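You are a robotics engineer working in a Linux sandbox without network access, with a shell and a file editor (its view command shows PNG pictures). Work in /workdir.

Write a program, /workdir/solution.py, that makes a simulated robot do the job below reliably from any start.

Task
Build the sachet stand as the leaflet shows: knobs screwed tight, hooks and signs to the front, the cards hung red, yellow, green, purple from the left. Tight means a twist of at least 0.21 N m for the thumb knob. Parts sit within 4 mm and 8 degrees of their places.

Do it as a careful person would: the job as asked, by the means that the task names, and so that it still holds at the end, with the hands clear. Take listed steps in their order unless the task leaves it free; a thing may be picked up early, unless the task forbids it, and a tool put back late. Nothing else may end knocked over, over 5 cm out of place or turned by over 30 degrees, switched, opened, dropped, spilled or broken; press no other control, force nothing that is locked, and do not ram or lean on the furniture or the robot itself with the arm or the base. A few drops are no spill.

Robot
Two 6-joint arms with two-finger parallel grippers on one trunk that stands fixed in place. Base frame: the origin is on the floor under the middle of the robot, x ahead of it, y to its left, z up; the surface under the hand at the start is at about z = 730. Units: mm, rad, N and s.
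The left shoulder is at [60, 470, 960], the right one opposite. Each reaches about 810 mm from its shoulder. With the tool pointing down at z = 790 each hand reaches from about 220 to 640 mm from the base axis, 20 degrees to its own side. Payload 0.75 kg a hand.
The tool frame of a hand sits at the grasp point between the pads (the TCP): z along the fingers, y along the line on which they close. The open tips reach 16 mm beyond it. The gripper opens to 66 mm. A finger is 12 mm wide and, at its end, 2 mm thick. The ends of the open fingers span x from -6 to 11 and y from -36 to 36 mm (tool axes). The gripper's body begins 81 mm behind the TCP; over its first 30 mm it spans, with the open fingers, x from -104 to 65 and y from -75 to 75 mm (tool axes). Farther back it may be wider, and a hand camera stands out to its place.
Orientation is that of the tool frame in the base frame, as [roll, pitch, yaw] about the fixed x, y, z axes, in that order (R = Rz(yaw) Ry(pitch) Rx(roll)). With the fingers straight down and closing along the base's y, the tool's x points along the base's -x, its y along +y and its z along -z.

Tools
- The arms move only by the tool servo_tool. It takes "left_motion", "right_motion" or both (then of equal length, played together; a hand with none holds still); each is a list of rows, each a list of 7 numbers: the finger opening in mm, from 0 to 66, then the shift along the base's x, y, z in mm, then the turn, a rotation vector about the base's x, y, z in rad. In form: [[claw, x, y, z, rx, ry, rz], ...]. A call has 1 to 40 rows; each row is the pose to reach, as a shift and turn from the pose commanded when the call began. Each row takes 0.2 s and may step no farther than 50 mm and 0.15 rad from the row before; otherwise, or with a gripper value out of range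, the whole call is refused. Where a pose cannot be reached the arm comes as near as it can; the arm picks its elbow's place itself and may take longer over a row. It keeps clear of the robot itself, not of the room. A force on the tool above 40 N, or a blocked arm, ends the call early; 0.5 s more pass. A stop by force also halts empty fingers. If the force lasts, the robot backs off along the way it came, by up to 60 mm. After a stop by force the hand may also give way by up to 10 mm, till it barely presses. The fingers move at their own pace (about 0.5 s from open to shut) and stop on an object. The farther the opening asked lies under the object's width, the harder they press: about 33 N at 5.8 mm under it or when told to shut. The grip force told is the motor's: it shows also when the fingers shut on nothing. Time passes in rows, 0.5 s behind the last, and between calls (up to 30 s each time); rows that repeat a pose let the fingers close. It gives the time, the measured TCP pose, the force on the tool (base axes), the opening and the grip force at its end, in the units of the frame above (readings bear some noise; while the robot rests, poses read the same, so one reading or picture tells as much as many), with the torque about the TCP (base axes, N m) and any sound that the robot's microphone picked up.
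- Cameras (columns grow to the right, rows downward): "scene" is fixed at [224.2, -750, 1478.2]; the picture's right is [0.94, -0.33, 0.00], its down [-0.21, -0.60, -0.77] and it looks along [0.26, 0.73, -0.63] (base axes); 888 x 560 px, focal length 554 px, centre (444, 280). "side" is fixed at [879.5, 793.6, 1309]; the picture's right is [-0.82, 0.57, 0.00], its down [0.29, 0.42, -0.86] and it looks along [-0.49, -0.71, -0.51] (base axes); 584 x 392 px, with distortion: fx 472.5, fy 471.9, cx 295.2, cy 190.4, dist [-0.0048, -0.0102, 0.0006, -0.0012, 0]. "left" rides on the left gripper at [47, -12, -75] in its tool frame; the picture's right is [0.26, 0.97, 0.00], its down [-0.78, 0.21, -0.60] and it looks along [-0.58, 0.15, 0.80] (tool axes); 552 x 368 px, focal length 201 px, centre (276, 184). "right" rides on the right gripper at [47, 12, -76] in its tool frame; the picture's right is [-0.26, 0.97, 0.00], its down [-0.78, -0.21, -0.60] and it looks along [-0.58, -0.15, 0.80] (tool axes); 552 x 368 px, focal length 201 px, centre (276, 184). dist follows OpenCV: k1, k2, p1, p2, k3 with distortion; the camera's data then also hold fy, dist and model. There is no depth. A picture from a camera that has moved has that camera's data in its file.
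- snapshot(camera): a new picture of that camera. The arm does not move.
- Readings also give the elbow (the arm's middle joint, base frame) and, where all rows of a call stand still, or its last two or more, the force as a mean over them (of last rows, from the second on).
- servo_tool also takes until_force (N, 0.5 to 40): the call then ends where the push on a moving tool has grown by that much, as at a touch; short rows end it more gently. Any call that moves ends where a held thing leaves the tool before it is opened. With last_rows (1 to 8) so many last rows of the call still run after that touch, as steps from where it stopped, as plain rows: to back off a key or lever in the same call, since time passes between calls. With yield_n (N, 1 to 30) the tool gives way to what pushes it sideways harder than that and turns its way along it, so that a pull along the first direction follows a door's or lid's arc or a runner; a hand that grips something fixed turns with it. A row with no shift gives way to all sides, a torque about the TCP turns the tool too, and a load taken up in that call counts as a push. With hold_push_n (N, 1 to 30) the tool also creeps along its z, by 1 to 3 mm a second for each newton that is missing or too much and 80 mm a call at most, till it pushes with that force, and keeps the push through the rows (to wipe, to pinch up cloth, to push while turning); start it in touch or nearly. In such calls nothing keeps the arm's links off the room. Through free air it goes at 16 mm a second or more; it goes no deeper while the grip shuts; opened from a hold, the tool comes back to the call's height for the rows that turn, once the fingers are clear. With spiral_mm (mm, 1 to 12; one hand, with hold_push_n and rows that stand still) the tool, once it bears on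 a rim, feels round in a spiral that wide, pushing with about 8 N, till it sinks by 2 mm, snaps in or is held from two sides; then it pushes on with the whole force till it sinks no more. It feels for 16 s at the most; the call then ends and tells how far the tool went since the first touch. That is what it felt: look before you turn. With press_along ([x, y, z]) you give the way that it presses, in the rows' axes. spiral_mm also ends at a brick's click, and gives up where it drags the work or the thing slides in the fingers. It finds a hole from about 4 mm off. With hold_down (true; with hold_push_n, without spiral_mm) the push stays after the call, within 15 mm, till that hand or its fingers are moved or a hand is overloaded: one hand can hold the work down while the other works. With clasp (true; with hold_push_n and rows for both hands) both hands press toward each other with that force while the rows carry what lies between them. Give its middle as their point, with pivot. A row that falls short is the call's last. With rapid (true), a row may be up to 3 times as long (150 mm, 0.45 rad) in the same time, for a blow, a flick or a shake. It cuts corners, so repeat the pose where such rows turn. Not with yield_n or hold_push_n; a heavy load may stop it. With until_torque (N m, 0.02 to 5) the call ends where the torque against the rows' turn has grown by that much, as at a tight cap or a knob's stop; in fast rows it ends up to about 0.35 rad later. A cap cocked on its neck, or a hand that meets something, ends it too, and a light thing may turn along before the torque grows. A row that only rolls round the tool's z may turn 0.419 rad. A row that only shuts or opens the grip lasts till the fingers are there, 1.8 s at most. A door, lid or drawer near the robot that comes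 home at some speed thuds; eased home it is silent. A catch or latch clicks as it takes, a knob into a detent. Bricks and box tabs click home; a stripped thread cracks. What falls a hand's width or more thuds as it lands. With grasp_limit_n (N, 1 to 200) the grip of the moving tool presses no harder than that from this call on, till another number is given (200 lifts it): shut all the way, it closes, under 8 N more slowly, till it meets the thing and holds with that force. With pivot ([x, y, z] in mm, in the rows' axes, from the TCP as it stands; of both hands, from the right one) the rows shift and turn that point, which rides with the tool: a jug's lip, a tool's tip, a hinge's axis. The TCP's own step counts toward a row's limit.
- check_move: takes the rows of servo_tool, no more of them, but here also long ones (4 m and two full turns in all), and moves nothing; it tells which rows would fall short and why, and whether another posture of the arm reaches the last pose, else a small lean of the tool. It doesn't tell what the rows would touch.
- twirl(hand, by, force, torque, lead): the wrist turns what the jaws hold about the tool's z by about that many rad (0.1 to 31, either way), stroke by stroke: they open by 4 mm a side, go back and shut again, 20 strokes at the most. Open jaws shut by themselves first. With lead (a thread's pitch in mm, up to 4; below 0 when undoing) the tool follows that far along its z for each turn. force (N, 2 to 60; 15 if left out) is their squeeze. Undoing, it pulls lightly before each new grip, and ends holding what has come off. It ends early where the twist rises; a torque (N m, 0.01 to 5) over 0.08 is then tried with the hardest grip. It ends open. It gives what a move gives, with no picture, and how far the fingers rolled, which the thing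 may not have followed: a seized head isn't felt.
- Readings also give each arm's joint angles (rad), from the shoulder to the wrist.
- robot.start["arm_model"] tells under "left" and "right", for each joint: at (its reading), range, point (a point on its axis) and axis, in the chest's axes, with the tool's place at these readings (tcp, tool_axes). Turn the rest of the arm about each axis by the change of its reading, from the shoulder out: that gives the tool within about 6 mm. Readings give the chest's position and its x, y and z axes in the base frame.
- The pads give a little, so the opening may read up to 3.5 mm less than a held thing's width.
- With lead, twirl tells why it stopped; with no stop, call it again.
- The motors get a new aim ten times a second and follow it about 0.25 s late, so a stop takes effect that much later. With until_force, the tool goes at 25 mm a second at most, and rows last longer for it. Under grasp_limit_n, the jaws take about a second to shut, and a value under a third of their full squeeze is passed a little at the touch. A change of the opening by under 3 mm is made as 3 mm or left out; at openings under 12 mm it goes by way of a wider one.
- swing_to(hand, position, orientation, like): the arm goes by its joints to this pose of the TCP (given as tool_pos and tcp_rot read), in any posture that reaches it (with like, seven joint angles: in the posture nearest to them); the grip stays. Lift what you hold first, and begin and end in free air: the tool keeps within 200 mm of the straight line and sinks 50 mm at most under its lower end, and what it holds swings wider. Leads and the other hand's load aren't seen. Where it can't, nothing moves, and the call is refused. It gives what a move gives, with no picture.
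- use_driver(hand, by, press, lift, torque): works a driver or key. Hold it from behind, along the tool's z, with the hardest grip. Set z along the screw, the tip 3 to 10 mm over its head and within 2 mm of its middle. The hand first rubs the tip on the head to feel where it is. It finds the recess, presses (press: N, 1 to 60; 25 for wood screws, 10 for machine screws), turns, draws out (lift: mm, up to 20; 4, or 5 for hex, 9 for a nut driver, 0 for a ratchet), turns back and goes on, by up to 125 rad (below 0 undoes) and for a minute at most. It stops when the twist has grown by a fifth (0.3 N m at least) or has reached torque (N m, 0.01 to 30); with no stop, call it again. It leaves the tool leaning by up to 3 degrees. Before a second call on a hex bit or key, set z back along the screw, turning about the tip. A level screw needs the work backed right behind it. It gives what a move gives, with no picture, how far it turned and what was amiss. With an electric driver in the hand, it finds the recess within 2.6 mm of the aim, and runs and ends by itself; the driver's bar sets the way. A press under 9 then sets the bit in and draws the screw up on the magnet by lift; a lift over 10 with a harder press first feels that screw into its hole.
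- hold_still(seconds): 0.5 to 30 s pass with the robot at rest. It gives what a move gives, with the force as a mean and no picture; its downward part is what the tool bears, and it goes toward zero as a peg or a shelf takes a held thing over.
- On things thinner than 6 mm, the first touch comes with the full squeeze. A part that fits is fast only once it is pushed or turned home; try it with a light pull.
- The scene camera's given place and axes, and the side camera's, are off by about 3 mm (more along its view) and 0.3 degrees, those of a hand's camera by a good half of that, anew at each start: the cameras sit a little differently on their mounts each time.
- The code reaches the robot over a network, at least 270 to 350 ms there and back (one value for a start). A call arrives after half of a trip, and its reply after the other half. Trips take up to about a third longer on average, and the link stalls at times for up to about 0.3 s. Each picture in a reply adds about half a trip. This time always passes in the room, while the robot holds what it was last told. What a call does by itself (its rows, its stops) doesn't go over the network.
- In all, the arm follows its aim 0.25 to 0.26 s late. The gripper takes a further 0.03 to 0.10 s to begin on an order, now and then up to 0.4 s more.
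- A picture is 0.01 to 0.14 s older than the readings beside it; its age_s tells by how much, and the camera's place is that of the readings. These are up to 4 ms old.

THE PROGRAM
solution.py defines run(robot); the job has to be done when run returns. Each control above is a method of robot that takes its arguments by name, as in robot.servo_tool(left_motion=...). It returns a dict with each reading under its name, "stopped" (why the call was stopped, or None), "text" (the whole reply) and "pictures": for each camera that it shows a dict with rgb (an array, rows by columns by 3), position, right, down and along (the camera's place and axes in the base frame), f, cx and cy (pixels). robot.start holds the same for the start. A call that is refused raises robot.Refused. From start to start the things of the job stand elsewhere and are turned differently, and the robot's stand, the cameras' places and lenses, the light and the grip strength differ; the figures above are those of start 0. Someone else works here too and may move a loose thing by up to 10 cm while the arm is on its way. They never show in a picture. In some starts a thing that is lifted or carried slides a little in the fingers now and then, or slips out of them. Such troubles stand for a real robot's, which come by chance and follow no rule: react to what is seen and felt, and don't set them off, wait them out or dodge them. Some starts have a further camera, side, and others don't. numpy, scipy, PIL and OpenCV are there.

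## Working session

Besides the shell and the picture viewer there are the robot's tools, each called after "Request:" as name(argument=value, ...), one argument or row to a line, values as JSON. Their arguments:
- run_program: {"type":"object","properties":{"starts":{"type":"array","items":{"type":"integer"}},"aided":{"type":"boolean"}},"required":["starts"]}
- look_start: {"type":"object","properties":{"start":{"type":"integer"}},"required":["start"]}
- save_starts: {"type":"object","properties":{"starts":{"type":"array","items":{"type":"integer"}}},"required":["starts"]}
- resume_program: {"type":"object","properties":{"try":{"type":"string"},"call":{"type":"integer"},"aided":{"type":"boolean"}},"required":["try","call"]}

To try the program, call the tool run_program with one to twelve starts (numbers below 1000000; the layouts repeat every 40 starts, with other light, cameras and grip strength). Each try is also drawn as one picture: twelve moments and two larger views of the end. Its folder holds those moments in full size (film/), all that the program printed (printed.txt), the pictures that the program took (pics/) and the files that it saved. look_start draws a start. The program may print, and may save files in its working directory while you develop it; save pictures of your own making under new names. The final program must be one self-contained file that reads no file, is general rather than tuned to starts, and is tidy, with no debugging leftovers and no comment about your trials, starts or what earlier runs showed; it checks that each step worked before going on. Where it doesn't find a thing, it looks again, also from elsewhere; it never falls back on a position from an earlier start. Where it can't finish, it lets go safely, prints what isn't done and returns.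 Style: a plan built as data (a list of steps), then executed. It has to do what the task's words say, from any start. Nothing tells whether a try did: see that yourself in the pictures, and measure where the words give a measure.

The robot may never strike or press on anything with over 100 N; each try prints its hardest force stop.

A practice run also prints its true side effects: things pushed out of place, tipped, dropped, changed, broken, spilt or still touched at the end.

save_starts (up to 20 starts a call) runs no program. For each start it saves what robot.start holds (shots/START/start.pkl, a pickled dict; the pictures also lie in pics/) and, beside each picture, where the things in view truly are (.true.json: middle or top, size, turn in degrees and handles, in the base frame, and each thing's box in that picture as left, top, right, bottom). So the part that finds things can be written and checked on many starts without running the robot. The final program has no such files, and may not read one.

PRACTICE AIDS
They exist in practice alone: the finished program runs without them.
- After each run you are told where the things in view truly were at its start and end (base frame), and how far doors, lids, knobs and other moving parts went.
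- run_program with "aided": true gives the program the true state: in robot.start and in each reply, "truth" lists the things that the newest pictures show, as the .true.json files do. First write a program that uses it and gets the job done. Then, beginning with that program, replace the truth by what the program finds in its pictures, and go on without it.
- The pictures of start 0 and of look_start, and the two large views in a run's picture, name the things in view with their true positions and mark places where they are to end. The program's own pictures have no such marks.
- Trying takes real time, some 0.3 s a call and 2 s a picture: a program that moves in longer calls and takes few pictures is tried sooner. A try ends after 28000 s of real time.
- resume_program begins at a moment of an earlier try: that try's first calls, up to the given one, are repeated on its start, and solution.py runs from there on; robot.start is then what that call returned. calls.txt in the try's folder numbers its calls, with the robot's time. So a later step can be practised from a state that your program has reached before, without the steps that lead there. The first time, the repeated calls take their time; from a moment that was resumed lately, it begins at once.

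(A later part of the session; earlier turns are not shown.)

```bash
cd /workdir && cat src/h_cell.py src/d_parts.py
```

```text
# ---------------------------------------------------------------- moving and looking

STRAIGHT = 1.05


class Trouble(Exception):
    """A step did not go as it should."""


class NoWay(Trouble):
    """An arm cannot get somewhere."""


class Lost(Trouble):
    """A thing is not where it was taken to be."""

    def __init__(self, name, how="is not where it was"):
        super().__init__(f"the {name} {how}")
        self.name = name


def tolerance(across, along, tilt, spin=None, axis=Z):
    """A matrix that scales a misfit to one: mm across and along an axis, degrees away from it and about it."""
    lengthwise = np.outer(unit(axis), unit(axis))
    crosswise, out = np.eye(3) - lengthwise, np.zeros((6, 6))
    out[:3, :3] = crosswise / across + lengthwise / along
    out[3:, 3:] = crosswise / rad(tilt) + lengthwise / rad(tilt if spin is None else spin)
    return out


def between(A, B, share, point=(0, 0, 0)):
    """A pose on the way from A to B, along which a point that rides with them goes straight."""
    R = turn(share * difference(A, B)[1]) @ A[:3, :3]
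    return pose((1 - share) * apply(A, point) + share * apply(B, point) - R @ np.asarray(point, float), R)


class Cell:
    """The robot, and the estimate of it and of the things around it."""

    def __init__(self, robot):
        self.robot, self.estimate = robot, Estimate()
        self.arms = {hand: Arm(hand, self.estimate, robot.start) for hand in HANDS}
        self.grey, self.fixed, self.views, self.unsurveyed = {}, np.zeros((0, 5, 3)), [], set(TRAYS)
        self.random = np.random.default_rng(1)
        for camera, data in robot.start["pictures"].items():
            self.grey[camera] = grey_level(data["rgb"])
            if camera in HANDS:
                self.calibrate(self.arms[camera], data)
            else:
                self.estimate.put(camera, None, camera_pose(data), spread(2.5, 0.25, 4.5))

    def calibrate(self, arm, data):
        """Finds where a hand's camera sits from the outline of that hand's fingers."""
        self.estimate.put(arm.hand, arm.tool, inv(arm.command) @ camera_pose(data), spread(1.6, 0.2, 2.3))
        self.estimate.put("fingers", arm.tool, np.eye(4), spread(0.15, 0.05), fingers_shape(arm.gap))
        fit = self.estimate.fit(Picture(arm.hand, data, self.grey[arm.hand]), ["fingers"])
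        if fit.share > 0.6:
            self.estimate.accept(fit)
        self.estimate.frames["fingers"].shape = None

    def pose(self, name):
        return self.estimate.pose(name)

    def things(self):
        return [name for name, frame in self.estimate.frames.items() if frame.shape and frame.shown]

    # ------------------------------------------------------------ commands

    def call(self, control, **arguments):
        reply = getattr(self.robot, control)(**arguments)
        for arm in self.arms.values():
            arm.read(reply)
        for hand, arm in self.arms.items():
            if arm.held and arm.opening == 0 and arm.gap < 0.4 * arm.grasp:
                self.lose_step(hand)
                raise Lost(self.release(hand, None), "slipped out of the fingers")
        return reply

    def release(self, hand, parent):
        arm = self.arms[hand]
        name, arm.held = arm.held, None
        self.estimate.attach(name, parent)
        return name

    def send(self, hand, commands, **options):
        """Plays joint commands, one a row; steps that are too long for a row are divided. Tells why it stopped early."""
        arm, poses = self.arms[hand], []
        for q in commands:
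            last, T = poses[-1] if poses else arm.command, forward(hand, q)
            shift, swing = difference(last, T)
            count = int(max(norm(shift) / 48, norm(swing) / 0.145)) + 1
            poses += [between(last, T, (i + 1) / count) for i in range(count)]
        for first in range(0, len(poses), 40):
            part = poses[first:first + 40]
            rows = [[float(v) for v in np.r_[(arm.opening, *difference(arm.command, T))]] for T in part]
            reply = self.call("servo_tool", **{hand + "_motion": rows}, **options)
            arm.command = part[-1]
            if reply["stopped"] or "out of reach" in reply["text"]:
                self.lose_step(hand)
                return reply["stopped"] or "it fell short"
        return None

    def lose_step(self, hand):
        """After a call that moved the command by itself, takes it to lie where the arm rests."""
        arm = self.arms[hand]
        arm.doubt_sag(1.0)
        arm.command, arm.in_step = forward(hand, arm.q), False

    def regain_step(self, hand):
        """Sets the command anew as a whole pose, the one that holds the arm where it is."""
        arm = self.arms[hand]
        sag = arm.lead(arm.q) - arm.friction[:, 0]
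        T = forward(hand, arm.q + sag)
        try:
            self.call("swing_to", hand=hand, position=T[:3, 3].tolist(), like=np.insert(arm.q, 2, 0).tolist(),
                      orientation=Rotation.from_matrix(T[:3, :3]).as_euler("xyz").tolist())
        except self.robot.Refused:
            return
        arm.command, arm.in_step = T, True
        arm.doubt_sag(0)

    def follow(self, hand, path):
        """Moves the readings along a path through free air, then eases the command so that the joints do not creep.

        An arm that is nearly straight reads its own friction as a large force; after such a stop it goes on more slowly.
        """
        arm = self.arms[hand]
        for _ in range(4):
            before, (commands, way) = arm.q, arm.commands(path)
            stopped = self.send(hand, [*commands, commands[-1], commands[-1], path[-1] + arm.lead(path[-1])])
            if not stopped:
                return arm.learn(before, commands[-1], way)
            if "force" not in stopped or arm.q[2] > STRAIGHT:
                break
            path = [arm.q, *path[min(np.abs(np.array(path) - arm.q).sum(1).argmin() + 1, len(path) - 1):]]
            path = [q for a, b in zip(path, path[1:]) for q in ([(a + b) / 2, b] if a[2] < STRAIGHT else [b])]
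        raise Trouble(f"the {hand} arm was stopped: {stopped}")

    def urge(self, hand, path, extra=0.0):
        """Follows a path as far as what the tool touches allows; the extra is added to the commands and stays."""
        commands = list(np.array(self.arms[hand].commands(path)[0]) + extra)
        return self.send(hand, commands + commands[-1:])

    def rest(self, hand, rows=1, **options):
        """Commands the arm to where it is, so that it presses on nothing; the fingers go to their opening."""
        arm = self.arms[hand]
        return self.send(hand, [arm.q + arm.lead(arm.q)] * rows, **options)

    def fingers(self, hand, opening, **options):
        arm = self.arms[hand]
        arm.opening = opening
        self.call("servo_tool", **{hand + "_motion": [[float(opening), 0, 0, 0, 0, 0, 0]] * 2}, **options)
        return arm.gap

    def roll(self, hand, angle, **options):
        """Turns the tool about its own axis by the wrist's last joint alone. Tells why it stopped early."""
        arm = self.arms[hand]
        count = int(abs(angle) / (0.4 if arm.in_step else 0.14)) + 1
        rows = [[float(v) for v in np.r_[arm.opening, 0, 0, 0, angle * (i + 1) / count * arm.command[:3, 2]]] for i in range(count)]
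        reply = self.call("servo_tool", **{hand + "_motion": (rows + rows[-1:])[:40]}, **options)
        arm.command = arm.command @ pose(R=Rz(angle * min(40 / count, 1)))
        if reply["stopped"]:
            self.lose_step(hand)
        return reply["stopped"]

    def line(self, hand, T, pace=12.0, point=(0, 0, 0)):
        """Readings along the straight way to a true pose, pace mm apart."""
        arm = self.arms[hand]
        now = arm.true_pose()
        count = int(max(norm(apply(T, point) - apply(now, point)) / pace, norm(difference(now, T)[1]) / (0.006 * pace))) + 1
        path = [arm.solve(between(now, T, (i + 1) / count, point)) for i in range(count)]
        if min(map(joint_room, path)) < -0.02 or np.abs(np.diff([arm.q, *path], axis=0)).max() > 0.6:
            raise NoWay(f"the {hand} arm cannot go straight there")
        return path

    def slide(self, hand, T, pace=12.0, point=(0, 0, 0)):
        self.follow(hand, self.line(hand, T, pace, point))

    def settle(self, hand, T, within, point=(0, 0, 0), tries=5):
        """Nudges the tool toward a close pose until its misfit is within the tolerance; gives the misfit that is left."""
        arm = self.arms[hand]
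        for attempt in range(tries + 1):
            q, misfit = arm.fewest_joints(T, point, within)
            if misfit < 1 or attempt == tries or np.array_equal(q, arm.q):
                return misfit
            count = int(np.abs(q - arm.q).max() / rad(2.5)) + 1
            self.follow(hand, np.linspace(arm.q, q, count + 1)[1:])

    # ------------------------------------------------------------ keeping clear

    def obstacles(self, hand, ignore=()):
        other = self.arms[OTHER[hand]]
        skip = {*ignore, self.arms[hand].held, other.held}
        parts = [placed(self.pose(n), SHAPES[n].boxes) for n in self.things() if n not in skip]
        parts += [placed(self.pose(n), FULL_RACKS[n]) for n in self.things() if n in self.unsurveyed]
        return np.concatenate([TRUNK, self.fixed, *parts, *([] if other.hand in skip else [other.boxes(other.q, other.gap)])])

    def clearance(self, hand, path, obstacles, gap=None):
        """The least distance from the obstacles at each point of a path."""
        arm = self.arms[hand]
        boxes = np.concatenate([arm.boxes(q, arm.gap if gap is None else gap) for q in path])
        return separation(boxes, obstacles).reshape(len(path), -1).min(1)

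    def route(self, hand, goal):
        """Corners of a short way in joint space that keeps its distance, less so near ends that lie closer than that."""
        arm, obstacles, nodes, verdicts = self.arms[hand], self.obstacles(hand), [self.arms[hand].q, goal], {}
        wider = np.zeros(len(arm.boxes(goal, arm.gap)))
        if arm.held:
            wider[len(SLACK):] = 0.05 * np.ptp(corners(SHAPES[arm.held].boxes).reshape(-1, 3), axis=0).max()

        def survey(path):
            boxes = np.concatenate([arm.boxes(q, arm.gap) for q in path])
            return corners(boxes)[:, ::7].reshape(len(path), -1, 2, 3), separation(boxes, obstacles, 56.0).reshape(len(path), -1)

        def clear(path):
            places, room = survey(path)
            away = norm(places[:, None] - ends, axis=4).max(3)
            needed = (np.minimum(room_at_ends - 2, margin / 2.5) + margin / 160 * np.maximum(away - 15, 0)).min(1)
            return bool(np.all(room >= np.minimum(needed, margin * (1 + wider / 38))))

        def passable(i, j):
            if (i, j) not in verdicts:
                path = np.linspace(nodes[i], nodes[j], int(lengths[i, j] / 25) + 2)
                verdicts[i, j] = verdicts[j, i] = all(clear(path[k::4]) for k in (2, 0, 1, 3))
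                lengths[i, j] = lengths[j, i] = lengths[i, j] * verdicts[i, j]
            return verdicts[i, j]

        def detour():
            q = nodes[0] + np.clip(self.random.uniform(-1, 2), 0, 1) * (goal - nodes[0])
            T = arm.pose_at(self.random.choice(nodes) if self.random.random() < 0.3 else q)
            ways = [Z, -T[:3, 2], *(self.random.normal(size=(2, 3)) * 0.7 + Z + unit((shoulder(hand) - T[:3, 3]) * [1, 1, 0]) / 2)]
            return arm.solve(shifted(T, 320 / 12 ** self.random.random() * unit(self.random.choice(ways))))

        ends, room_at_ends = survey(nodes)
        for margin in (38, 38, 38, 28, 20, 14, 10):
            verdicts = {leg: verdict for leg, verdict in verdicts.items() if verdict or margin == 38}
            lengths = np.abs(np.array(nodes)[:, None] - nodes) @ [600, 600, 450, 200, 200, 120] + 80
            for leg in verdicts:
                lengths[leg] *= verdicts[leg]
            while (toward := dijkstra(lengths, indices=1, return_predecessors=True)[1])[0] >= 0:
                way = [0]
                while way[-1] != 1:
                    way.append(toward[way[-1]])
                if all(passable(*leg) for leg in sorted(zip(way, way[1:]), key=min)):
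                    return [nodes[i] for i in way[1:]]
            nodes += [q for q in (detour() for _ in range(70)) if joint_room(q) > 0.02 and clear([q])]
        raise NoWay(f"no clear way for the {hand} arm")

    def travel(self, hand, T, pace=40.0):
        """Takes the tool to a true pose by a clear way."""
        arm = self.arms[hand]
        goal = arm.solve(T)
        if joint_room(goal) < 0:
            raise NoWay(f"the {hand} arm does not reach there")
        if not arm.in_step and self.clearance(hand, [arm.q], self.obstacles(hand))[0] > 20:
            self.regain_step(hand)
        path = [arm.q]
        for corner in self.route(hand, goal):
            a, b = path[-1], corner
            if np.abs(b - a).max() > 1e-6:
                dense = np.array([forward(hand, q) for q in np.linspace(a, b, 9)])
                steps = np.array([list(map(norm, difference(A, B))) for A, B in zip(dense, dense[1:])]).sum(0)
                count = int(1.25 * max(steps[0] / pace, steps[1] / (0.0033 * pace))) + 1
                share = np.linspace(0, 1, count + 1)[1:]
                path += list(a + np.outer(share - 0.12 * np.sin(2 * np.pi * share), b - a))
        self.follow(hand, path[1:] or [goal])

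    # ------------------------------------------------------------ pictures

    def snap(self, camera):
        return self.picture(camera, self.robot.snapshot(camera=camera)["pictures"][camera])

    def picture(self, camera, data):
        return self.masked(Picture(camera, data, self.grey[camera]))

    def masked(self, picture):
        """The picture with the arms blocked out."""
        camera, eye, picture.blocked = picture.name, inv(self.pose(picture.name)), 0 * picture.blocked
        for hand, arm in self.arms.items():
            if hand == camera:
                hulls = [apply(arm.true_pose(), (np.array(h) + [0, arm.gap / 2, 0]) * [1, s, 1]) for h in FINGER_OUTLINES for s in (-1, 1)]
            else:
                boxes = arm.boxes(arm.q, arm.gap)[:len(gripper_boxes(0)) + 3]
                boxes[:, 4] += 2
                hulls = corners(boxes)
            for hull in hulls:
                points = apply(eye, hull)
                if hand == camera or points[:, 2].min() > 10:
                    pixels = np.clip(picture.project(points), -9e3, 9e3).astype(np.int32)
                    cv2.fillConvexPoly(picture.blocked, cv2.convexHull(pixels), 1)
        picture.blocked = cv2.dilate(picture.blocked, np.ones((7, 7), np.uint8))
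        return picture

    def look(self, camera, names, picture=None, least=0.45):
        """Fits the named things to a picture; those that it bears out correct the estimate. Gives the fit."""
        picture = picture or self.snap(camera)
        first = self.estimate.fit(picture, names)
        if first.merit < 0.6:
            first = max(first, self.estimate.fit(picture, names, 4), key=lambda fit: fit.merit)
        fit = first
        for _ in range(2):
            good = [n for n in fit.counts if fit.counts[n] >= 5 and fit.support[n] >= least]
            if len(good) == sum(count >= 5 for count in fit.counts.values()) or not good:
                break
            fit = self.estimate.fit(picture, good)
        if good and fit.merit > 0.51:
            self.estimate.accept(fit)
        return Fit(fit.step, fit.shrink, fit.surprise, {**first.support, **fit.support}, {**first.counts, **fit.counts})


# ---------------------------------------------------------------- the things of the job; each one's front faces its own -y

UPRIGHT = pose(R=Rx(np.pi / 2))
SOCKETS = [(-135, 30), (135, 30)]
PLATE_TOP, SOCKET_TOP, HOLDER_TOP, HOLDER_Y = 6.0, 50.0, 18.5, -47.0
POST_LENGTH, STUD_TOP, BAR_THICKNESS = 200.0, 226.0, 14.0
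HOOK_HOLES, HOOK_Y, SLOT_Y = (-93, -31, 31, 93), -7.0, 10.0
WIRE = np.array([[0, -7, 10], [0, -54, 10.3], [0, -68.5, 15.5]])
CARD_HOLE = np.array([[-8, 122], [8, 122], [8, 132.3], [0, 140.6], [-8, 132.3]])
COLOURS = ("red", "yellow", "green", "purple")


def lattice(xs, ys, zs):
    return np.array([(x, y, z) for x in xs for y in ys for z in zs], float)


def foot_shape():
    shape = Shape().box((0, 0, PLATE_TOP / 2), (304, 124, PLATE_TOP), "blue")
    shape.paint(lattice((-135, -70, 70, 135), (-45, -5), [PLATE_TOP]), Z, "blue").paint(lattice((-60, 0, 60), [45], [PLATE_TOP]), Z, "blue")
    shape.paint(lattice((-30, 0, 30), [HOLDER_Y], [HOLDER_TOP]), Z, "dark")
    for x, y in SOCKETS:
        shape.prism(rectangle(x, y, 31, 31), PLATE_TOP, SOCKET_TOP, "blue", skip="b", weight=0.5)
        shape.loop(rectangle(x, y, 21, 21), SOCKET_TOP, "any", inside=False, weight=0.5)
    shape.prism(rectangle(0, HOLDER_Y, 89, 18), PLATE_TOP, HOLDER_TOP, "dark")
    return shape.loop(rectangle(0, HOLDER_Y, 71, 5), HOLDER_TOP, "dark", weight=0.4)


def bar_shape():
    shape = Shape().box((0, 0, BAR_THICKNESS / 2), (298, 34, BAR_THICKNESS), "any")
    shape.paint(lattice((-114, -62, 0, 62, 114), [-5], [BAR_THICKNESS]), Z, "white").paint(lattice((-112, 112), [9], [BAR_THICKNESS]), Z, "white")
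    shape.paint(lattice((-90, -30, 30, 90), [-17], [7]), -Y, "red")
    for x, _ in SOCKETS:
        shape.loop(ring(x, 0, 4.6), BAR_THICKNESS, "white", inside=False)
    for x in HOOK_HOLES:
        shape.loop(rectangle(x, HOOK_Y, 8.3, 8.3), BAR_THICKNESS, "white", inside=False)
    shape.loop(rectangle(0, SLOT_Y, 150.8, 4.6), BAR_THICKNESS, "white", inside=False)
    return shape.loop(rectangle(0, 7, 220, 6), 17, "red", UPRIGHT)


def post_shape():
    shape = Shape().box((0, 0, POST_LENGTH / 2), (20, 20, POST_LENGTH), "any")
    for side in (X, Y, -X, -Y):
        shape.paint(lattice([0], [0], (20, 60, 100, 140, 180)) + 10 * side, side, "steel")
    return shape.rod((0, 0, POST_LENGTH), (0, 0, STUD_TOP), 4).loop(ring(0, 0, 3.8, 10), STUD_TOP, "any")


def hook_shape():
    shape = Shape().box((0, 0, 9), (14, 14, 18), "dark").box((0, 0, -6), (7, 7, 12), "any", weight=0.5)
    shape.rod(WIRE[0], WIRE[1], 2).rod(WIRE[1], WIRE[2], 2).paint(np.linspace((0, -16, 10), WIRE[1], 5), 0 * Z, "steel")
    shape.paint(lattice((-3, 3), (-3, 3), [18]), Z, "dark")
    for side in (X, Y, -X):
        shape.paint(lattice([0], [0], (5, 13)) + 7 * side, side, "dark")
    return shape.edge(WIRE[2] - 1.5 * X, WIRE[2] + 1.5 * X, 9 * Y, 9 * Y, "any")


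def knob_shape():
    shape = Shape().prism(ring(0, 0, 15, 8, np.pi / 8), 4.5, 16, "dark").prism(ring(0, 0, 8, 8), 0, 4.5, None)
    shape.paint(np.c_[ring(0, 0, 3, 4), [16] * 4], Z, "red").paint(np.c_[ring(0, 0, 11, 6), [16] * 6], Z, "dark")
    return shape.loop(ring(0, 0, 7), 16, "red")


def card_shape(colour):
    shape = Shape().box((0, 0, 75), (42, 1.5, 150), colour)
    for side in (Y, -Y):
        shape.paint(lattice((-14, 14), [0], (45, 75, 105, 120, 140)) + 0.75 * side, side, colour)
        shape.loop(CARD_HOLE, 0.75 * side[1], colour, UPRIGHT, inside=False)
    return shape


def sign_shape(width, height):
    return Shape().box((0, 0, height / 2), (width, 4, height), "any")


def tray_shape(middle, racks):
    shape = Shape().box((*middle, 4), (260, 300, 8), "wood")
    shape.paint(lattice((-115, -40, 40, 115), (-135, -60, 60, 135), [8]) + (*middle, 0), Z, "wood")
    for x, y, width, depth, top in racks:
        shape.prism(rectangle(x, y, width, depth), 8, top, "wood", skip="b", weight=0.35)
    return shape


TRAYS = ("left tray", "right tray")
FULL_RACKS = {"left tray": boxes_from([((-50, 50), (-15, 15), (0, 236))]), "right tray": boxes_from([((-120, 120), (120, 130), (0, 160))])}
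SHAPES = {
    "edge": Shape().edge(-450 * Y, 450 * Y, 50 * X, 50 * X, "any"),
    "foot": foot_shape(), "bar": bar_shape(), "plate": sign_shape(70, 52), "header": sign_shape(150, 62),
    "left tray": tray_shape((15, -110), [(0, 0, 108.5, 38, 43), (44, -155, 174, 26, 22)]),
    "right tray": tray_shape((0, 20), [(0, 125, 253, 27, 38), (0, 0, 169, 22, 22), (0, -90, 88.5, 22, 22)]),
    **{f"post {i}": post_shape() for i in (1, 2)}, **{f"knob {i}": knob_shape() for i in (1, 2)},
    **{f"hook {i}": hook_shape() for i in (1, 2, 3, 4)}, **{f"{c} card": card_shape(c) for c in COLOURS}}


# ---------------------------------------------------------------- the room that an arm takes

FINGER = [((-3, 9), (0, 3), (2, 16)), ((-9, 12), (0, 8), (-16, 2)), ((-16, 17), (1, 15), (-36, -16)),
          ((-23, 31), (3, 24), (-62, -36)), ((-22, 22), (3, 25), (-80, -62))]
PADS = boxes_from([((-3, 9), (-8, 8), (-6, 16))])
FINGER_OUTLINES = [
    [(-3, 0, 16), (10, 0, 16), (-3, 3, 16), (10, 3, 16), (-24, 4, -56), (-24, 22, -56), (19, 4, -40), (20, 20, -40),
     (21, 24, -62), (21, 4, -62)],
    [(x, y, z) for x, z in [(18, -40), (27, -46), (31, -52), (31.5, -57), (28, -61), (20, -62)] for y in (4, 23)],
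    [(x, y, z) for x in (-22, 21.5) for y in (4, 25) for z in (-58, -78)]]
FINGER_EDGES = [((9.7, 2.2, 12.8), (17.7, 16.6, -24.9), (-8, -2, -2)), ((8, -0.4, 15), (-1, -0.6, 14.4), (0, 2, -10)),
                ((-2, -0.1, 9.4), (-18.9, 4.3, -39.6), (8, 3, 0))]
GRIPPER_BODY = boxes_from([((-22, 22), (-75, 75), (-102, -80)), ((20, 66), (-25, 25), (-102, -73)),
                           ((-105, -20), (-24, 24), (-138, -98)), ((-45, 38), (-32, 32), (-225, -102))])
UPPER_ARM_BOXES = boxes_from([((-30, 30), (-40, 40), (0, 300)), ((-30, 90), (-40, 40), (270, 335))])
FOREARM_BOXES = boxes_from([((-30, 30), (-35, 35), (0, 300))])
SLACK = np.array([4, 2, 0, 0, 0] * 2 + [-2] * 4 + [-12] * 3)
TRUNK_FRONT = 178.0
BEAM = Shape().prism(rectangle(TRUNK_FRONT - 219, 0, 438, 1220), 780, 834, None)
TRUNK = boxes_from([((-260, TRUNK_FRONT + 6), (-610, 610), (774, 840)), ((-240, -170), (-35, 35), (834, 1700))])


def gripper_boxes(gap):
    fingers = [(x, [s * (gap / 2 + v) for v in y], z) for s in (-1, 1) for x, y, z in FINGER]
    return np.concatenate([boxes_from(fingers), GRIPPER_BODY])


def fingers_shape(gap):
    shape = Shape()
    for mirror in ([1, -1, 1], [1, 1, 1]):
        for a, b, face in np.array(FINGER_EDGES):
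            shape.edge((a + gap / 2 * Y) * mirror, (b + gap / 2 * Y) * mirror, face * mirror, face * mirror, "dark")
    return shape
```

```bash
cd /workdir && cat src/m_ways.py src/n_bar.py src/o_knobs.py
```

```text
# ---------------------------------------------------------------- how each part is held and where it may go

@dataclass
class Grip:
    """The tool's pose on a part. Taking the part may tip it by the skew. A rough grip only serves to move it to a free place."""
    cost: float
    pose: np.ndarray
    width: float
    opening: float
    skew: np.ndarray = field(default_factory=pose)
    rough: bool = False


def grips_about(points, closings, leans, width, opening, toll=0.08, short=0.0):
    """The fingers lean about the line on which they close, above zero with the camera on top, and stop short of a point."""
    return [Grip(toll * abs(lean) + 3 * (lean < 0) + extra, backed(grip_at(point, closing, turn(rad(lean) * closing) @ -Z), short), width, opening)
            for (*point, extra), closing, lean in product(points, closings, leans)]


def variants(grips, toll, **changes):
    return [replace(grip, cost=grip.cost + toll, **changes) for grip in grips]


def bar_grips():
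    places = [(0, 0, 12, 0), (0, 0, 15, 4), (0, 0, 18.5, 25), (-30, 0, 13, 10), (30, 0, 13, 10), (-60, 0, 13, 28), (60, 0, 13, 28)]
    grips = grips_about(places, (Y, -Y), (0, 12, 24, 34, 44, -12, -24, -34), 34, 52)
    far = grips_about([(x, 0, 16, x * x / 100) for x in (-50, -25, 0, 25, 50)], (Y, -Y), (0, 24, 34, 44, -24, -34), 35, 58)
    return grips + [grip for angle in (-13, 13) for grip in variants(far, 14, skew=pose(R=Rx(rad(angle))), rough=True)]


def hook_grips():
    """A hook that lies on its side is pinched beside its wire, or moved by its wire or by the ends of its block and peg."""
    grips = grips_about([(0, 0, 14, 0)], (X, -X), (0, 15, 30, 42, -20), 14, 28)
    grips += grips_about([(0, 0, 10, 20)], (Y, -Y), (0, 25, 42, -25, -44), 14, 28, short=13.5)
    grips += variants(grips_about([(0, 0, 10, 0)], (Y, -Y), (66, 90, -66, -90), 14, 28, 0, 13.5), 14, rough=True)
    ends = [Grip(height + 0.1 * abs(lean), grip_at((height * side, 0, 3), closing, Rz(rad(lean)) @ X * -side), 30, 46, rough=True)
            for side, height, closing, lean in product((1, -1), (6, 9), (Z, -Z), (0, 18, -18, 35, -35))]
    wires = [Grip(3 * short - y / 5, backed(grip_at((0, y, 10), closing, Rz(rad(lean)) @ X * -side), short), 3.5, 20, rough=True)
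             for side, y, short, closing, lean in product((1, -1), (-20, -34), (5, 8, 10), (Z, -Z), (0, 22, -22))]
    return grips + ends + variants(ends, 12, opening=38) + wires


Kind = namedtuple("Kind", "grips snug")
AROUND = (X, Y, -X, -Y)
CARD_GRIPS = grips_about([(-13, 0, 145, 0), (13, 0, 145, 0)], (Y, -Y), (0, 20, 32, 44), 1.5, 20)
KINDS = {
    "plate": Kind(grips_about([(0, 0, 42, 0)], (Y, -Y), (0, 15, 30, 45, -20), 4, 24), 14),
    "header": Kind(grips_about([(0, 0, 52, 0)], (Y, -Y), (0, 15, 30, 45, -20), 4, 24), 14),
    "post": Kind(grips_about([(0, 0, 100, 0), (0, 0, 125, 2)], AROUND, (55, 70, 82), 20, 38, 0)
                 + grips_about([(0, 0, 100, 12)], AROUND, (55, 70, 85), 20, 38, 0, short=5), 42),
    "bar": Kind(bar_grips(), 0),
    "knob": Kind(grips_about([(0, 0, 13.5, 0)], np.c_[ring(0, 0, 1, 8), np.zeros(8)], (0, 18, 32, 45, 58, -22, -38), 27.7, 46), 0),
    "hook": Kind(hook_grips(), 12),
    "card": Kind(CARD_GRIPS + variants(CARD_GRIPS, 12, skew=pose(R=Rx(rad(3))), opening=34), 30)}


def socket_seats(side):
    return [Seat("foot", flat(*SOCKETS[side], 8, k * np.pi / 2), 42, (10, 10, 0), (2, 2), (1.5, 1.5), (4, 4), (2, 2)) for k in range(4)]


def hole_seat(on, x, y, z):
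    return Seat(on, pose((x, y, z)), 12, (3.5, 3.5, -12), (2, 2), (0.3, 0.3), (0.5, 0.5), (2, 2), dip=4,
                play=(0.4, 1.4, 0.4, 1.5), droop=2.7)


PLATE_SEAT = Seat("foot", pose((0, HOLDER_Y, 8)), 10.5, (35, 0, 0), (3, 0), (2.5, 0), (6, 0), (0, 6))


class Spot(Seat):
    """A free place, where a part lies as it happens to."""

    def approach(self, height, *_):
        return pose(height * self.place[2, :3])


class Ways(Seating):
    def free_places(self, name, attitude=LEVEL, count=150):
        """Seats on the table and on the trays where a part lies clear of everything else."""
        trays, seats = [(inv(self.pose(n)), SHAPES[n].boxes[0]) for n in TRAYS], []
        obstacles = np.concatenate([self.surroundings(name), self.fixed])
        boxes = boxes_from([np.percentile(corners(SHAPES[name].boxes).reshape(-1, 3) @ attitude.T, (0, 100), axis=0).T])
        bottom = boxes[0, 0, 2] - boxes[0, 4, 2]
        boxes[:, 4] += [10, 10, -1.5]
        for x, y, yaw in self.random.uniform((self.edge + 45, -500, -np.pi), (600, 600, np.pi), (4000, 3)):
            raised = any(np.all(np.abs(apply(back, (x, y, 0)) - box[0])[:2] < box[4, :2] - 30) for back, box in trays)
            T = flat(x, y, TABLE + 8 * raised - bottom, yaw)
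            if len(seats) < count and separation(placed(T, boxes), obstacles, 1).min() > 0:
                place = inv(self.pose("left tray")) @ T @ pose(R=attitude)
                seats.append(Spot("left tray", place, 0, toll=8, play=(3, 5, 3, 3), skill="set_down"))
        return seats

    def fitness(self, name, T, free, holds, taking):
        """The strain of each of these (hand, grip) on a part between one pose and another, where it has come free."""
        grips, out = KINDS[kind_of(name)].grips, {}
        obstacles = {hand: self.obstacles(hand, [name, OTHER[hand]]) for hand in HANDS}
        for hand, number in holds:
            grip = grips[number]
            held, cost = grip.skew @ grip.pose if taking else grip.pose, 0.0
            for share, tool in ((1, T @ held), (0.3, backed(T @ held, STANDOFF + 3)), (0.3, free @ held)):
                cost += share * self.strain(hand, tool, grip.opening, obstacles[hand]) if cost < np.inf else 0
            if cost < np.inf:
                out[hand, number] = cost
        return out

    def way_for(self, name, free, goals, relays, shunned):
        """The cheapest row of (hand, grip, seat) that takes a part to one of its goals, by way of a relay if that is better.

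        Where there is no such row, it goes to the relay that offers the most good grips, and is looked at anew from there.
        """
        def at(seat, holds):
            T, holds = seat.frame(self.estimate), [hold for hold in holds if isinstance(seat, Spot) or not grips[hold[1]].rough]
            return self.fitness(name, T, T @ seat.approach(22), holds, False)

        def cheapest(first, second, seat):
            legs = [(first[hold] + strain + grips[hold[1]].cost + seat.toll, [(*hold, seat)]) for hold, strain in second.items() if hold in first]
            return min(legs, key=cost_of, default=(np.inf, []))

        grips = KINDS[kind_of(name)].grips
        every = [(hand, number) for hand in HANDS for number in range(len(grips))]
        start = {hold: cost + 10 * shunned.count((name, *hold)) for hold, cost in self.fitness(name, self.pose(name), free, every, True).items()}
        ends = [(seat, at(seat, every)) for seat in goals]
        best = min((cheapest(start, end, seat) for seat, end in ends), key=cost_of, default=(np.inf, []))
        legs = sorted((cheapest(start, at(relay, start), relay) for relay in (relays(name) if best[0] > 14 else ())), key=cost_of)
        for cost, leg in legs:
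            if cost + 10 < best[0]:
                again = at(leg[0][2], {hold for _, end in ends for hold in end})
                onward = min((cheapest(again, end, seat) for seat, end in ends), key=cost_of)
                best = min(best, (cost + 10 + onward[0], leg + onward[1]), key=cost_of)
        if best[0] == np.inf:
            firm = [hold for hold in every if grips[hold[1]].cost < 9]
            ease = lambda seat: sum(strain < 8 for strain in at(seat, firm).values()) / len(firm)
            best = min(((300 + cost - 300 * ease(leg[0][2]), leg) for cost, leg in legs[:25] if leg), key=cost_of, default=best)
        return best


# ---------------------------------------------------------------- the cross bar

STUD_LENGTH = STUD_TOP - POST_LENGTH


class Studs(Seat):
    """The bar's seat on the two studs as they stand; the hole that is its leading corner lies right over its stud."""

    def frame(self, estimate):
        foot = estimate.pose("foot")
        tops = sorted((apply(estimate.relative(f"post {i}", "foot"), (0, 0, STUD_TOP)) for i in (1, 2)), key=lambda p: p[0])
        R = Rz(np.arctan2(*(tops[1] - tops[0])[1::-1]))
        return foot @ pose(np.r_[tops[int(self.corner[0] > 0)][:2], self.place[2, 3]] - R @ self.corner, R)


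def stud_seat(x, tilt=2.5):
    return Studs("foot", pose((0, SOCKETS[0][1], 8 + POST_LENGTH)), STUD_LENGTH, (x, 0, 0), (tilt, 0), rub=(6, 6), dip=4,
                 play=(2, 0.3, 0.3, 0.6), skill="lay_bar")


class BarWork(Ways):
    def lay_bar(self, hand, seat):
        """Threads the bar on the nearer stud, then on the other, and lowers it. It pivots in the fingers, which the camera sees."""
        ends = sorted((x for x, _ in SOCKETS), key=lambda x: abs(self.pads_on("bar")[0, 3] + 15 - x))
        self.travel(hand, self.tool_for(hand, seat.frame(self.estimate) @ stud_seat(ends[0]).approach(18)))
        for attempt in range(12):
            threaded = [x for x in ends if self.sunk(hand, stud_seat(x)) > 4.5]
            if len(threaded) == 2:
                self.press_in(hand, stud_seat(ends[0], 0))
                self.watch(hand, ["foot"])
                if min(self.sunk(hand, stud_seat(x)) for x in ends) > STUD_LENGTH - 5:
                    return self.rest(hand)
                continue
            seat = stud_seat(-threaded[0], -3.5) if threaded else stud_seat(ends[0])
            free = [f"post {i}" for i in (1, 2) if all(self.estimate.relative(f"post {i}", "foot")[0, 3] * x < 0 for x in threaded)]
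            if attempt:
                self.slide(hand, self.tool_for(hand, seat.frame(self.estimate) @ seat.approach(8)), 4)
            self.hover(hand, seat, 4, ["foot", "plate", *free])
            self.feel_in(hand, seat)
            self.watch(hand, ["foot"], ("scene",))
        raise Trouble("the bar does not go onto the studs")


# ---------------------------------------------------------------- the knobs

PITCH, LEAD_IN, THREAD = 1.25, 5.0, 6.9
BITING, TIGHT = 0.25, 0.45
KNOB_PERCHES = [Seat("bar", flat(x, -2, BAR_THICKNESS, k * np.pi / 2), 0, play=(2, 0.5, 0.3, 8), skill="set_down")
                for x in (-108, -62, 0, 62, 108) for k in range(4)]


def knob_seats(post):
    return [Seat(post, flat(0, 0, STUD_TOP - LEAD_IN, k * np.pi / 2), LEAD_IN, rub=(3.5, 3.5), press=3, dip=3, force=5,
                 play=(0.5, 1, 1.5, 4)) for k in range(4)]


class KnobWork(BarWork):
    def knob_gap(self, name):
        return self.estimate.relative(name, "bar")[2, 3] - BAR_THICKNESS

    def straddle(self, name):
        """Puts the fingers of the better placed hand round a knob, on its axis and with the wrist wound back."""
        frame = self.estimate.frames[name]
        frame.base = frame.base @ pose(R=Rotation.align_vectors([self.pose(name)[2, :3]], [Z])[0].as_matrix())
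        height = 20.0 - self.knob_gap(name)
        options = []
        for hand in HANDS:
            obstacles = self.obstacles(hand, [name, OTHER[hand]])
            for grip in (pose((0, 0, height), Rz(k * np.pi / 4) @ DOWN) for k in range(8)):
                q = self.arms[hand].solve(self.pose(name) @ grip)
                options.append((self.strain(hand, self.pose(name) @ grip, 42, obstacles) + 40 * abs(SIDE[hand] * q[5] + 2.42), hand, grip))
        cost, hand, grip = min(options, key=lambda option: option[0])
        if cost == np.inf:
            raise Trouble(f"no hand can turn the {name}")
        self.park(OTHER[hand])
        self.reach_for(hand, name, grip, 42)
        return hand

    def wind(self, hand, room, free):
        """Turns a gripped knob by one stroke, freely at first and then in short steps. Tells whether it has come to a stop.

        The twist that is read includes the wrist's friction, and a weak grip rides over the knob's corners before it reads much.
        """
        arm, bites = self.arms[hand], 0
        end = SIDE[hand] * arm.q[5] + room
        if free > 0.5:
            self.roll(hand, min(free, room), until_torque=0.2)
        for _ in range(30):
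            left = end - SIDE[hand] * arm.q[5]
            if bites > 1 or left < 0.07:
                break
            slipped = self.roll(hand, min(0.14 if bites else 0.26, left))
            bites += sum([arm.twist > BITING, arm.twist > TIGHT, bool(slipped and bites)])
        if arm.twist > 0.15:
            self.roll(hand, -arm.twist / STIFFNESS[5] * 1000)
        return bites > 1

    def unscrew(self, hand, angle):
        while angle > 0:
            way = min(angle, SIDE[hand] * self.arms[hand].q[5] + HIGHEST[5] - 0.12)
            self.fingers(hand, 0)
            self.roll(hand, -way)
            self.fingers(hand, 42)
            angle -= way
            if angle > 0:
                self.roll(hand, 1.5 * np.pi)

    def screw(self, name):
        """Screws a knob down until it stops. If it stops above the bar it has caught askew, and is turned back."""
        hand = self.straddle(name)
        arm, turned = self.arms[hand], 0.0
        start = arm.q[5]
        room = (HIGHEST[5] - 0.12 - SIDE[hand] * start) // (np.pi / 4) * np.pi / 4
        for _ in range(16):
            if not 24 < self.fingers(hand, 0) < 31:
                raise Trouble(f"the fingers did not close on the {name}")
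            stopped = self.wind(hand, room, min(self.knob_gap(name) - 0.55, THREAD - turned / (2 * np.pi) * PITCH) / PITCH * 2 * np.pi)
            stroke = SIDE[hand] * (arm.q[5] - start)
            turned += stroke
            self.fingers(hand, 42)
            if not stopped:
                self.roll(hand, -np.round(stroke / (np.pi / 4)) * np.pi / 4)
            self.estimate.loosen(name, spread(0.1, 0.1, 1.2, 10))
            self.look(hand, [name, "bar"])
            if stopped and self.knob_gap(name) > 3.5:
                self.unscrew(hand, turned + 0.5)
                raise Trouble(f"the {name} has caught askew")
            if stopped:
                return self.back_off(hand, name)
        raise Trouble(f"the {name} does not get tight")
```

```bash
cd /workdir && cat src/f_estimate.py
```

```text
# ---------------------------------------------------------------- the estimate of where everything is

def spread(shift, tilt, lift=None, spin=None):
    """Standard deviations of a pose (mm and degrees): along and about x and y, then along and about z."""
    lift, spin = shift if lift is None else lift, tilt if spin is None else spin
    return np.array([shift, shift, lift, rad(tilt), rad(tilt), rad(spin)])


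@dataclass
class Frame:
    parent: str
    columns: slice
    base: np.ndarray
    shape: Shape = None
    shown: bool = True


@dataclass
class Sighting:
    """The edge samples of one thing that a picture can show."""
    name: str
    points: np.ndarray
    tangents: np.ndarray
    sides: np.ndarray
    outline: np.ndarray
    materials: np.ndarray
    weights: np.ndarray
    edges: np.ndarray

    def only(self, index):
        return Sighting(self.name, *(column[index] for column in list(vars(self).values())[1:]))


def facing(picture, name, shape, T):
    """A shape's edge samples, three pixels apart, that stand out when it has this pose in the camera's frame."""
    S = shape.samples
    points, tangents = apply(T, S[:, :3]), S[:, 3:6] @ T[:3, :3].T
    bulge = unit(np.cross(tangents, points)) * S[:, 13:14]
    points = points + bulge
    pixels = picture.project(points)
    along = picture.project(points + tangents) - pixels
    normals = unit(along[:, ::-1] * [1, -1])
    widths = [((picture.project(points + 0.02 * (S[:, k:k + 3] @ T[:3, :3].T - 2 * bulge)) - pixels) * normals).sum(1) * 50
              for k in (6, 9)]
    narrow, wide = np.sort(np.abs(widths), 0)
    outline = (widths[0] * widths[1] > 0) | (narrow < 0.3)
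    keep = np.diff(np.floor(np.cumsum(np.minimum(norm(along, axis=1) / 3, 1))), prepend=0) > 0
    return Sighting(name, apply(inv(T), points), S[:, 3:6], np.sign(widths[0] + widths[1]), outline, S[:, 12].astype(int),
                    S[:, 14], S[:, 15].astype(int)).only(keep & np.where(outline, wide > 1.0, narrow > 3.0))


def edge_numbers(sightings):
    return np.unique(np.concatenate([1000 * i + s.edges for i, s in enumerate(sightings)]), return_inverse=True)[1]


def edge_bias(picture, depth):
    """The variance in pixels of the error that all samples of one edge share."""
    return 0.3 ** 2 + (0.22 * picture.f / depth) ** 2


@dataclass
class Fit:
    """What a picture says: the correction, what remains unsure, and the share of each thing's edges that was found."""
    step: np.ndarray = None
    shrink: np.ndarray = None
    surprise: float = 0.0
    support: dict = field(default_factory=dict)
    counts: dict = field(default_factory=dict)

    @property
    def share(self):
        return sum(self.support[n] * c for n, c in self.counts.items()) / max(1, sum(self.counts.values()))

    @property
    def merit(self):
        return self.share - 0.002 * self.surprise ** 2


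class Estimate:
    """A tree of frames with one joint covariance, corrected by fitting the things' edges to pictures."""

    def __init__(self):
        self.frames, self.arms = {}, {}
        self.P = np.zeros((0, 0))
        self.random = np.random.default_rng(0)

    def grow(self, sigma):
        n = len(self.P)
        self.P = np.pad(self.P, (0, len(sigma)))
        self.P[n:, n:] = np.diag(np.square(sigma))
        return slice(n, n + len(sigma))

    def put(self, name, parent, base, sigma, shape=None):
        """Sets a frame down afresh, forgetting what was known about it."""
        if name not in self.frames:
            self.frames[name] = Frame(parent, self.grow(sigma), base.copy(), shape)
            return
        frame = self.frames[name]
        frame.parent, frame.base, frame.shape, frame.shown = parent, base.copy(), shape or frame.shape, True
        self.P[frame.columns] = self.P[:, frame.columns] = 0
        self.loosen(name, sigma)

    def loosen(self, name, sigma, about=np.eye(4)):
        """Adds doubt about a frame, given in the axes of another pose in that frame."""
        c, A = self.frames[name].columns, adjoint(about)
        self.P[c, c] += A @ np.diag(np.square(sigma)) @ A.T

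    def pose(self, name, step=None):
        if name is None:
            return np.eye(4)
        if name in self.arms:
            return self.arms[name].true_pose(step)
        frame = self.frames[name]
        T = self.pose(frame.parent, step) @ frame.base
        return T if step is None else T @ pose(step[frame.columns][:3], turn(step[frame.columns][3:]))

    def relative(self, name, to):
        return inv(self.pose(to)) @ self.pose(name)

    def twists(self, name):
        """How each unknown moves a frame, as twists in the base frame."""
        S = np.zeros((6, len(self.P)))
        while name is not None:
            if name in self.arms:
                S[:, self.arms[name].columns] = self.arms[name].twists()
                break
            S[:, self.frames[name].columns] = adjoint(self.pose(name))
            name = self.frames[name].parent
        return S

    def doubt(self, name, to, at=(0, 0, 0)):
        """The covariance of a frame's point and turn against another frame, in base axes."""
        A = adjoint(pose(-apply(self.pose(name), at))) @ (self.twists(name) - self.twists(to))
        return A @ self.P @ A.T

    def attach(self, name, parent):
        """From now on the frame rides on another parent."""
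        frame = self.frames[name]
        A = np.eye(len(self.P))
        A[frame.columns] = adjoint(inv(self.pose(name))) @ (self.twists(name) - self.twists(parent))
        frame.base, frame.parent = self.relative(name, parent), parent
        self.P = A @ self.P @ A.T

    def ride(self, name, camera):
        """A thing that was just found in a picture shares that camera's doubt, but for its height and its tilt."""
        c, A = self.frames[name].columns, np.eye(len(self.P))
        T, eye, S = self.pose(name), self.pose(camera)[:3, 3], self.twists(camera)
        move, ray = S[:3] + np.cross(S[3:].T, T[:3, 3]).T, T[:3, 3] - eye
        level = np.vstack([move - np.outer(ray / ray[2], move[2]), np.outer(Z, S[5])])
        A[c] += adjoint(pose(R=T[:3, :3].T)) @ level
        self.P = A @ self.P @ A.T

    def save(self):
        return self.P.copy(), {n: replace(f) for n, f in self.frames.items()}, [arm.errors.copy() for arm in self.arms.values()]

    def restore(self, saved):
        self.P, self.frames = saved[0].copy(), {n: replace(f) for n, f in saved[1].items()}
        for arm, errors in zip(self.arms.values(), saved[2]):
            arm.errors = errors.copy()

    def accept(self, fit):
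        for frame in self.frames.values():
            frame.base = frame.base @ pose(fit.step[frame.columns][:3], turn(fit.step[frame.columns][3:]))
        for arm in self.arms.values():
            arm.errors += fit.step[arm.columns]
        self.P = self.P - fit.shrink
        self.P = (self.P + self.P.T) / 2

    def observe(self, A, misfit, sigma):
        """Takes in a direct measurement: A times the unknowns equals the misfit."""
        gain = self.P @ A.T @ np.linalg.inv(A @ self.P @ A.T + np.diag(np.square(sigma)))
        self.accept(Fit(gain @ misfit, gain @ A @ self.P))

    def visible(self, picture, name, points, step=None, skin=0.25):
        """Which of a thing's points lie in the picture, hidden neither by an arm nor by a thing; and their pixels."""
        eye = self.pose(picture.name, step)
        points = apply(inv(eye) @ self.pose(name, step), points)
        pixels = picture.project(points)
        index = np.flatnonzero((points[:, 2] > 12) & np.all((pixels > 4) & (pixels < picture.size - 5), 1))
        cells = np.round(pixels[index]).astype(int)
        index = index[picture.blocked[cells[:, 1], cells[:, 0]] == 0]
        index = index[~hidden(eye[:3, 3], apply(eye, points[index]), BEAM.solids)]
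        for other, frame in self.frames.items():
            if frame.shape and frame.shown and frame.shape.solids and len(index):
                back = inv(self.pose(other, step)) @ eye
                index = index[~hidden(back[:3, 3], apply(back, points[index]), frame.shape.solids, skin)]
        return index, pixels[index]

    def sighting(self, picture, name, step=None):
        s = facing(picture, name, self.frames[name].shape, inv(self.pose(picture.name, step)) @ self.pose(name, step))
        return s.only(self.visible(picture, name, s.points, step)[0])

    def likeness(self, picture, name, step=None):
        """For each of a thing's spots that the picture shows, how much it has the colour that it should."""
        spots = self.frames[name].shape.turned_to((inv(self.pose(name, step)) @ self.pose(picture.name, step))[:3, 3])
        index, pixels = self.visible(picture, name, spots[:, :3], step, 2.1)
        return np.array([sample(picture.material(MATERIALS[int(m)]), pixel[None])[0] for m, pixel in zip(spots[index, 6], pixels)])

    def project(self, picture, sightings, step, moves):
        """Pixels, inward normals, depths and the pixels' derivatives for all samples."""
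        eye, out = inv(self.pose(picture.name, step)), []
        for s in sightings:
            T = eye @ self.pose(s.name, step)
            p = apply(T, s.points)
            pixels = picture.project(p)
            normals = unit((picture.project(p + s.tangents @ T[:3, :3].T) - pixels)[:, ::-1] * [1, -1]) * s.sides[:, None]
            move = moves[s.name]
            dp = move[:3] + np.cross(move[3:].T, p[:, None, :]).transpose(0, 2, 1)
            depth = np.maximum(p[:, 2], 5)[:, None, None]
            out.append((pixels, normals, depth.ravel(), picture.f / depth * (dp[:, :2] - p[:, :2, None] / depth * dp[:, 2:])))
        return [np.concatenate(column) for column in zip(*out)]

    def fit(self, picture, names, effort=1.0):
        """Searches the picture, as widely as the doubt asks, for the things' edges. Changes nothing."""
        sightings = [s for s in (self.sighting(picture, n) for n in names) if len(s.points)]
        if sum(len(s.points) for s in sightings) < 8:
            return Fit(np.zeros(len(self.P)), 0 * self.P, 0.0, dict.fromkeys(names, 0.0), dict.fromkeys(names, 0))
        own, back = self.twists(picture.name), adjoint(inv(self.pose(picture.name)))
        A = {n: back @ (self.twists(n) - own) for n in names}
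        stack = np.vstack([a * np.repeat([1, 100], 3)[:, None] for a in A.values()])
        values, vectors = np.linalg.eigh(stack @ self.P @ stack.T)
        gain = self.P @ stack.T @ (vectors[:, values > 1e-4] / np.sqrt(values[values > 1e-4]))
        moves = {n: a @ gain for n, a in A.items()}
        guesses = self.search(picture, sightings, gain, moves, effort)
        fits = [self.refine(picture, names, gain, moves, z) for z in guesses]
        return max(fits, key=lambda fit: fit.merit)

    def forecast(self, picture, names):
        """The covariance that a picture would leave if it showed the things' edges where they are expected."""
        sightings, back = [self.sighting(picture, n) for n in names], adjoint(inv(self.pose(picture.name)))
        moves = {n: back @ (self.twists(n) - self.twists(picture.name)) for n in names}
        _, normals, depth, J = self.project(picture, sightings, None, moves)
        J, edge = np.einsum("ni,nik->nk", normals, J), edge_numbers(sightings)
        trust = np.concatenate([s.weights * np.where(s.outline, 1, 0.3) for s in sightings])
        w = trust / (1 + edge_bias(picture, depth) * np.bincount(edge, minlength=1)[edge])
        return np.linalg.solve(np.eye(len(self.P)) + self.P @ (J.T * w) @ J, self.P)

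    def search(self, picture, sightings, gain, moves, effort):
        """A coarse search by distance to like edges; gives the best few distinct guesses."""
        size = gain.shape[1]
        pixels, normals, _, J = self.project(picture, sightings, None, moves)
        materials = np.concatenate([s.materials for s in sightings])
        weights = np.concatenate([s.weights * np.where(s.outline, 1, 0.4) for s in sightings])
        some = self.random.permutation(len(pixels))[:260]
        pixels, normals, J, materials, weights = (a[some] for a in (pixels, normals, J, materials, weights))
        across = np.einsum("ni,nik->nk", normals, J)
        values, axes = np.linalg.eigh(across.T @ across / len(some))
        reach = np.sqrt(np.maximum(values, 0))
        if size == 0 or reach.max() < 0.8:
            return [np.zeros(size)]
        axes, reach = axes[:, reach > 0.25], reach[reach > 0.25]
        bins = np.round(np.arctan2(normals[:, 1], normals[:, 0]) * DIRECTIONS / (2 * np.pi)).astype(int) % DIRECTIONS
        keys, layer = np.unique(np.c_[materials, bins], axis=0, return_inverse=True)
        layers = np.stack([picture.edge_distance(MATERIALS[m], b) for m, b in keys])
        layers = np.pad(np.where(picture.blocked > 0, 254, np.minimum(layers, 250)), ((0, 0), (1, 1), (1, 1)), constant_values=254)
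        (width, height), layer = picture.size + 2, layer.ravel()
        slopes = (J @ axes).astype(np.float32)

        def score(zs, scale):
            if len(zs) > 1500:
                return np.concatenate([score(half, scale) for half in np.array_split(zs, 2)])
            z = zs.astype(np.float32)
            u = np.clip(pixels[:, 0] + 1.5 + z @ slopes[:, 0].T, 0, width - 1).astype(np.int32)
            v = np.clip(pixels[:, 1] + 1.5 + z @ slopes[:, 1].T, 0, height - 1).astype(np.int32)
            table = np.exp(-0.5 * (np.arange(256) / 4 / scale) ** 2).astype(np.float32)
            table[254] = 0.25
            return table[layers.ravel()[(layer * height + v) * width + u]] @ weights / weights.sum() - 0.004 * (zs ** 2).sum(1)

        def leaders(zs, scores, apart, most):
            chosen, order = [], np.argsort(-scores)[:400]
            while len(order) and len(chosen) < most:
                chosen.append(order[0])
                order = order[norm((zs[order] - zs[order[0]]) * reach, axis=1) > apart]
            return zs[chosen], scores[chosen]

        scale = float(np.clip(norm(reach) / 3.5, 1.5, 9))
        count = int(effort * np.clip(150 * np.prod(np.maximum(1.6 * reach / scale, 1)), 300, 5000))
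        zs = np.vstack([np.zeros(len(reach)), 1.35 * self.random.standard_normal((count, len(reach)))])
        zs, scores = leaders(zs, score(zs, scale), scale, 24)
        while True:
            for shrink in (0.9, 0.5):
                jumps = self.random.standard_normal((len(zs), 36, len(reach))) * np.minimum(shrink * scale / reach, 0.7)
                jumps[:, 0] = 0
                tries = zs[:, None] + jumps
                scores = score(tries.reshape(-1, len(reach)), scale).reshape(len(zs), -1)
                zs, scores = tries[np.arange(len(zs)), scores.argmax(1)], scores.max(1)
            if scale <= 1.5:
                break
            zs, scores = leaders(zs, scores, 0.7 * scale, max(8, len(zs) * 2 // 3))
            scale = max(1.5, scale * 0.62)
        zs, scores = leaders(zs, scores, 2.0, 3)
        return [axes @ z for z, s in zip(zs, scores) if s > scores[0] - 0.08]

    @staticmethod
    def match(picture, pixels, normals, materials, scale):
        """For each sample, the offset along its normal to the likeliest edge, and how clear that edge is."""
        span = int(2 * min(2.5 * scale, 8)) + 3
        offsets = np.arange(-span - 2, span + 3) / 2
        line = pixels[:, None] + offsets[:, None] * normals[:, None]
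        sideways = (normals[:, ::-1] * [1, -1])[:, None]
        tones = sum(sample(picture.tone, line + k * sideways) for k in (-2.2, -0.75, 0.75, 2.2)) / 4
        strength = norm(tones[:, 3:-1] - tones[:, 1:-3], axis=2) + norm(tones[:, 4:] - tones[:, :-4], axis=2) / 2
        offsets, line = offsets[2:-2], line[:, 2:-2]
        likeness = np.ones_like(strength)
        for m in set(materials) - {0}:
            rows = materials == m
            near = picture.material(MATERIALS[m])
            likeness[rows] = np.maximum(*(sample(near, line[rows] + k * normals[rows, None]) for k in (1.5, 3.0)))
        before, peak, after = strength[:, :-2], strength[:, 1:-1], strength[:, 2:]
        clear = ramp(peak, 0.008 + 0.55 * picture.noise, 0.03 + 1.6 * picture.noise) * (0.3 + 0.7 * likeness[:, 1:-1])
        clear *= (peak >= before) & (peak > after)
        merit = clear * np.sqrt(peak) * np.exp(-0.5 * (offsets[1:-1] / (1.3 * scale)) ** 2)
        best = np.arange(len(pixels)), merit.argmax(1)
        curve = np.minimum(before[best] - 2 * peak[best] + after[best], -1e-9)
        return offsets[1:-1][best[1]] + np.clip(0.25 * (before[best] - after[best]) / curve, -0.25, 0.25), clear[best]

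    def refine(self, picture, names, gain, moves, z):
        """Gauss-Newton on the edges found near the guess."""
        size = len(z)
        sightings = [self.sighting(picture, n, gain @ z) for n in names]
        counts = {s.name: len(s.points) for s in sightings}
        if sum(counts.values()) < 8:
            return Fit(0 * gain @ z, 0 * self.P, 0.0, dict.fromkeys(names, 0.0), counts)
        materials, trust = (np.concatenate([getattr(s, k) for s in sightings]) for k in ("materials", "weights"))
        owner = np.repeat(np.arange(len(names)), list(counts.values()))
        edge = edge_numbers(sightings)
        for scale in (2.5, 1.8, 1.3, 1.0, 0.9):
            pixels, normals, depth, J = self.project(picture, sightings, gain @ z, moves)
            offsets, clear = self.match(picture, pixels, normals, materials, scale)
            J = np.einsum("ni,nik->nk", normals, J)
            bias = edge_bias(picture, depth)
            width = np.sqrt((0.8 * scale) ** 2 + bias)
            change = np.zeros(size)
            for _ in range(3):
                rest = offsets - J @ change
                good = clear / (1 + (rest / width) ** 2) ** 2
                w = trust * good / (0.5 ** 2 + 0.5 * bias * np.bincount(edge, good)[edge])
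                H = np.eye(size) + (J * w[:, None]).T @ J
                change = np.linalg.solve(H, J.T @ (w * offsets) - z)
            z = z + change
        found = (np.abs(offsets - J @ change) < 1.2 * width) * np.minimum(1.5 * clear, 1)
        support = {n: float(found[owner == i] @ trust[owner == i] / max(trust[owner == i].sum(), 1e-9)) for i, n in enumerate(names)}
        return Fit(gain @ z, gain @ (np.eye(size) - np.linalg.inv(H)) @ gain.T, float(norm(z)), support, counts)
```

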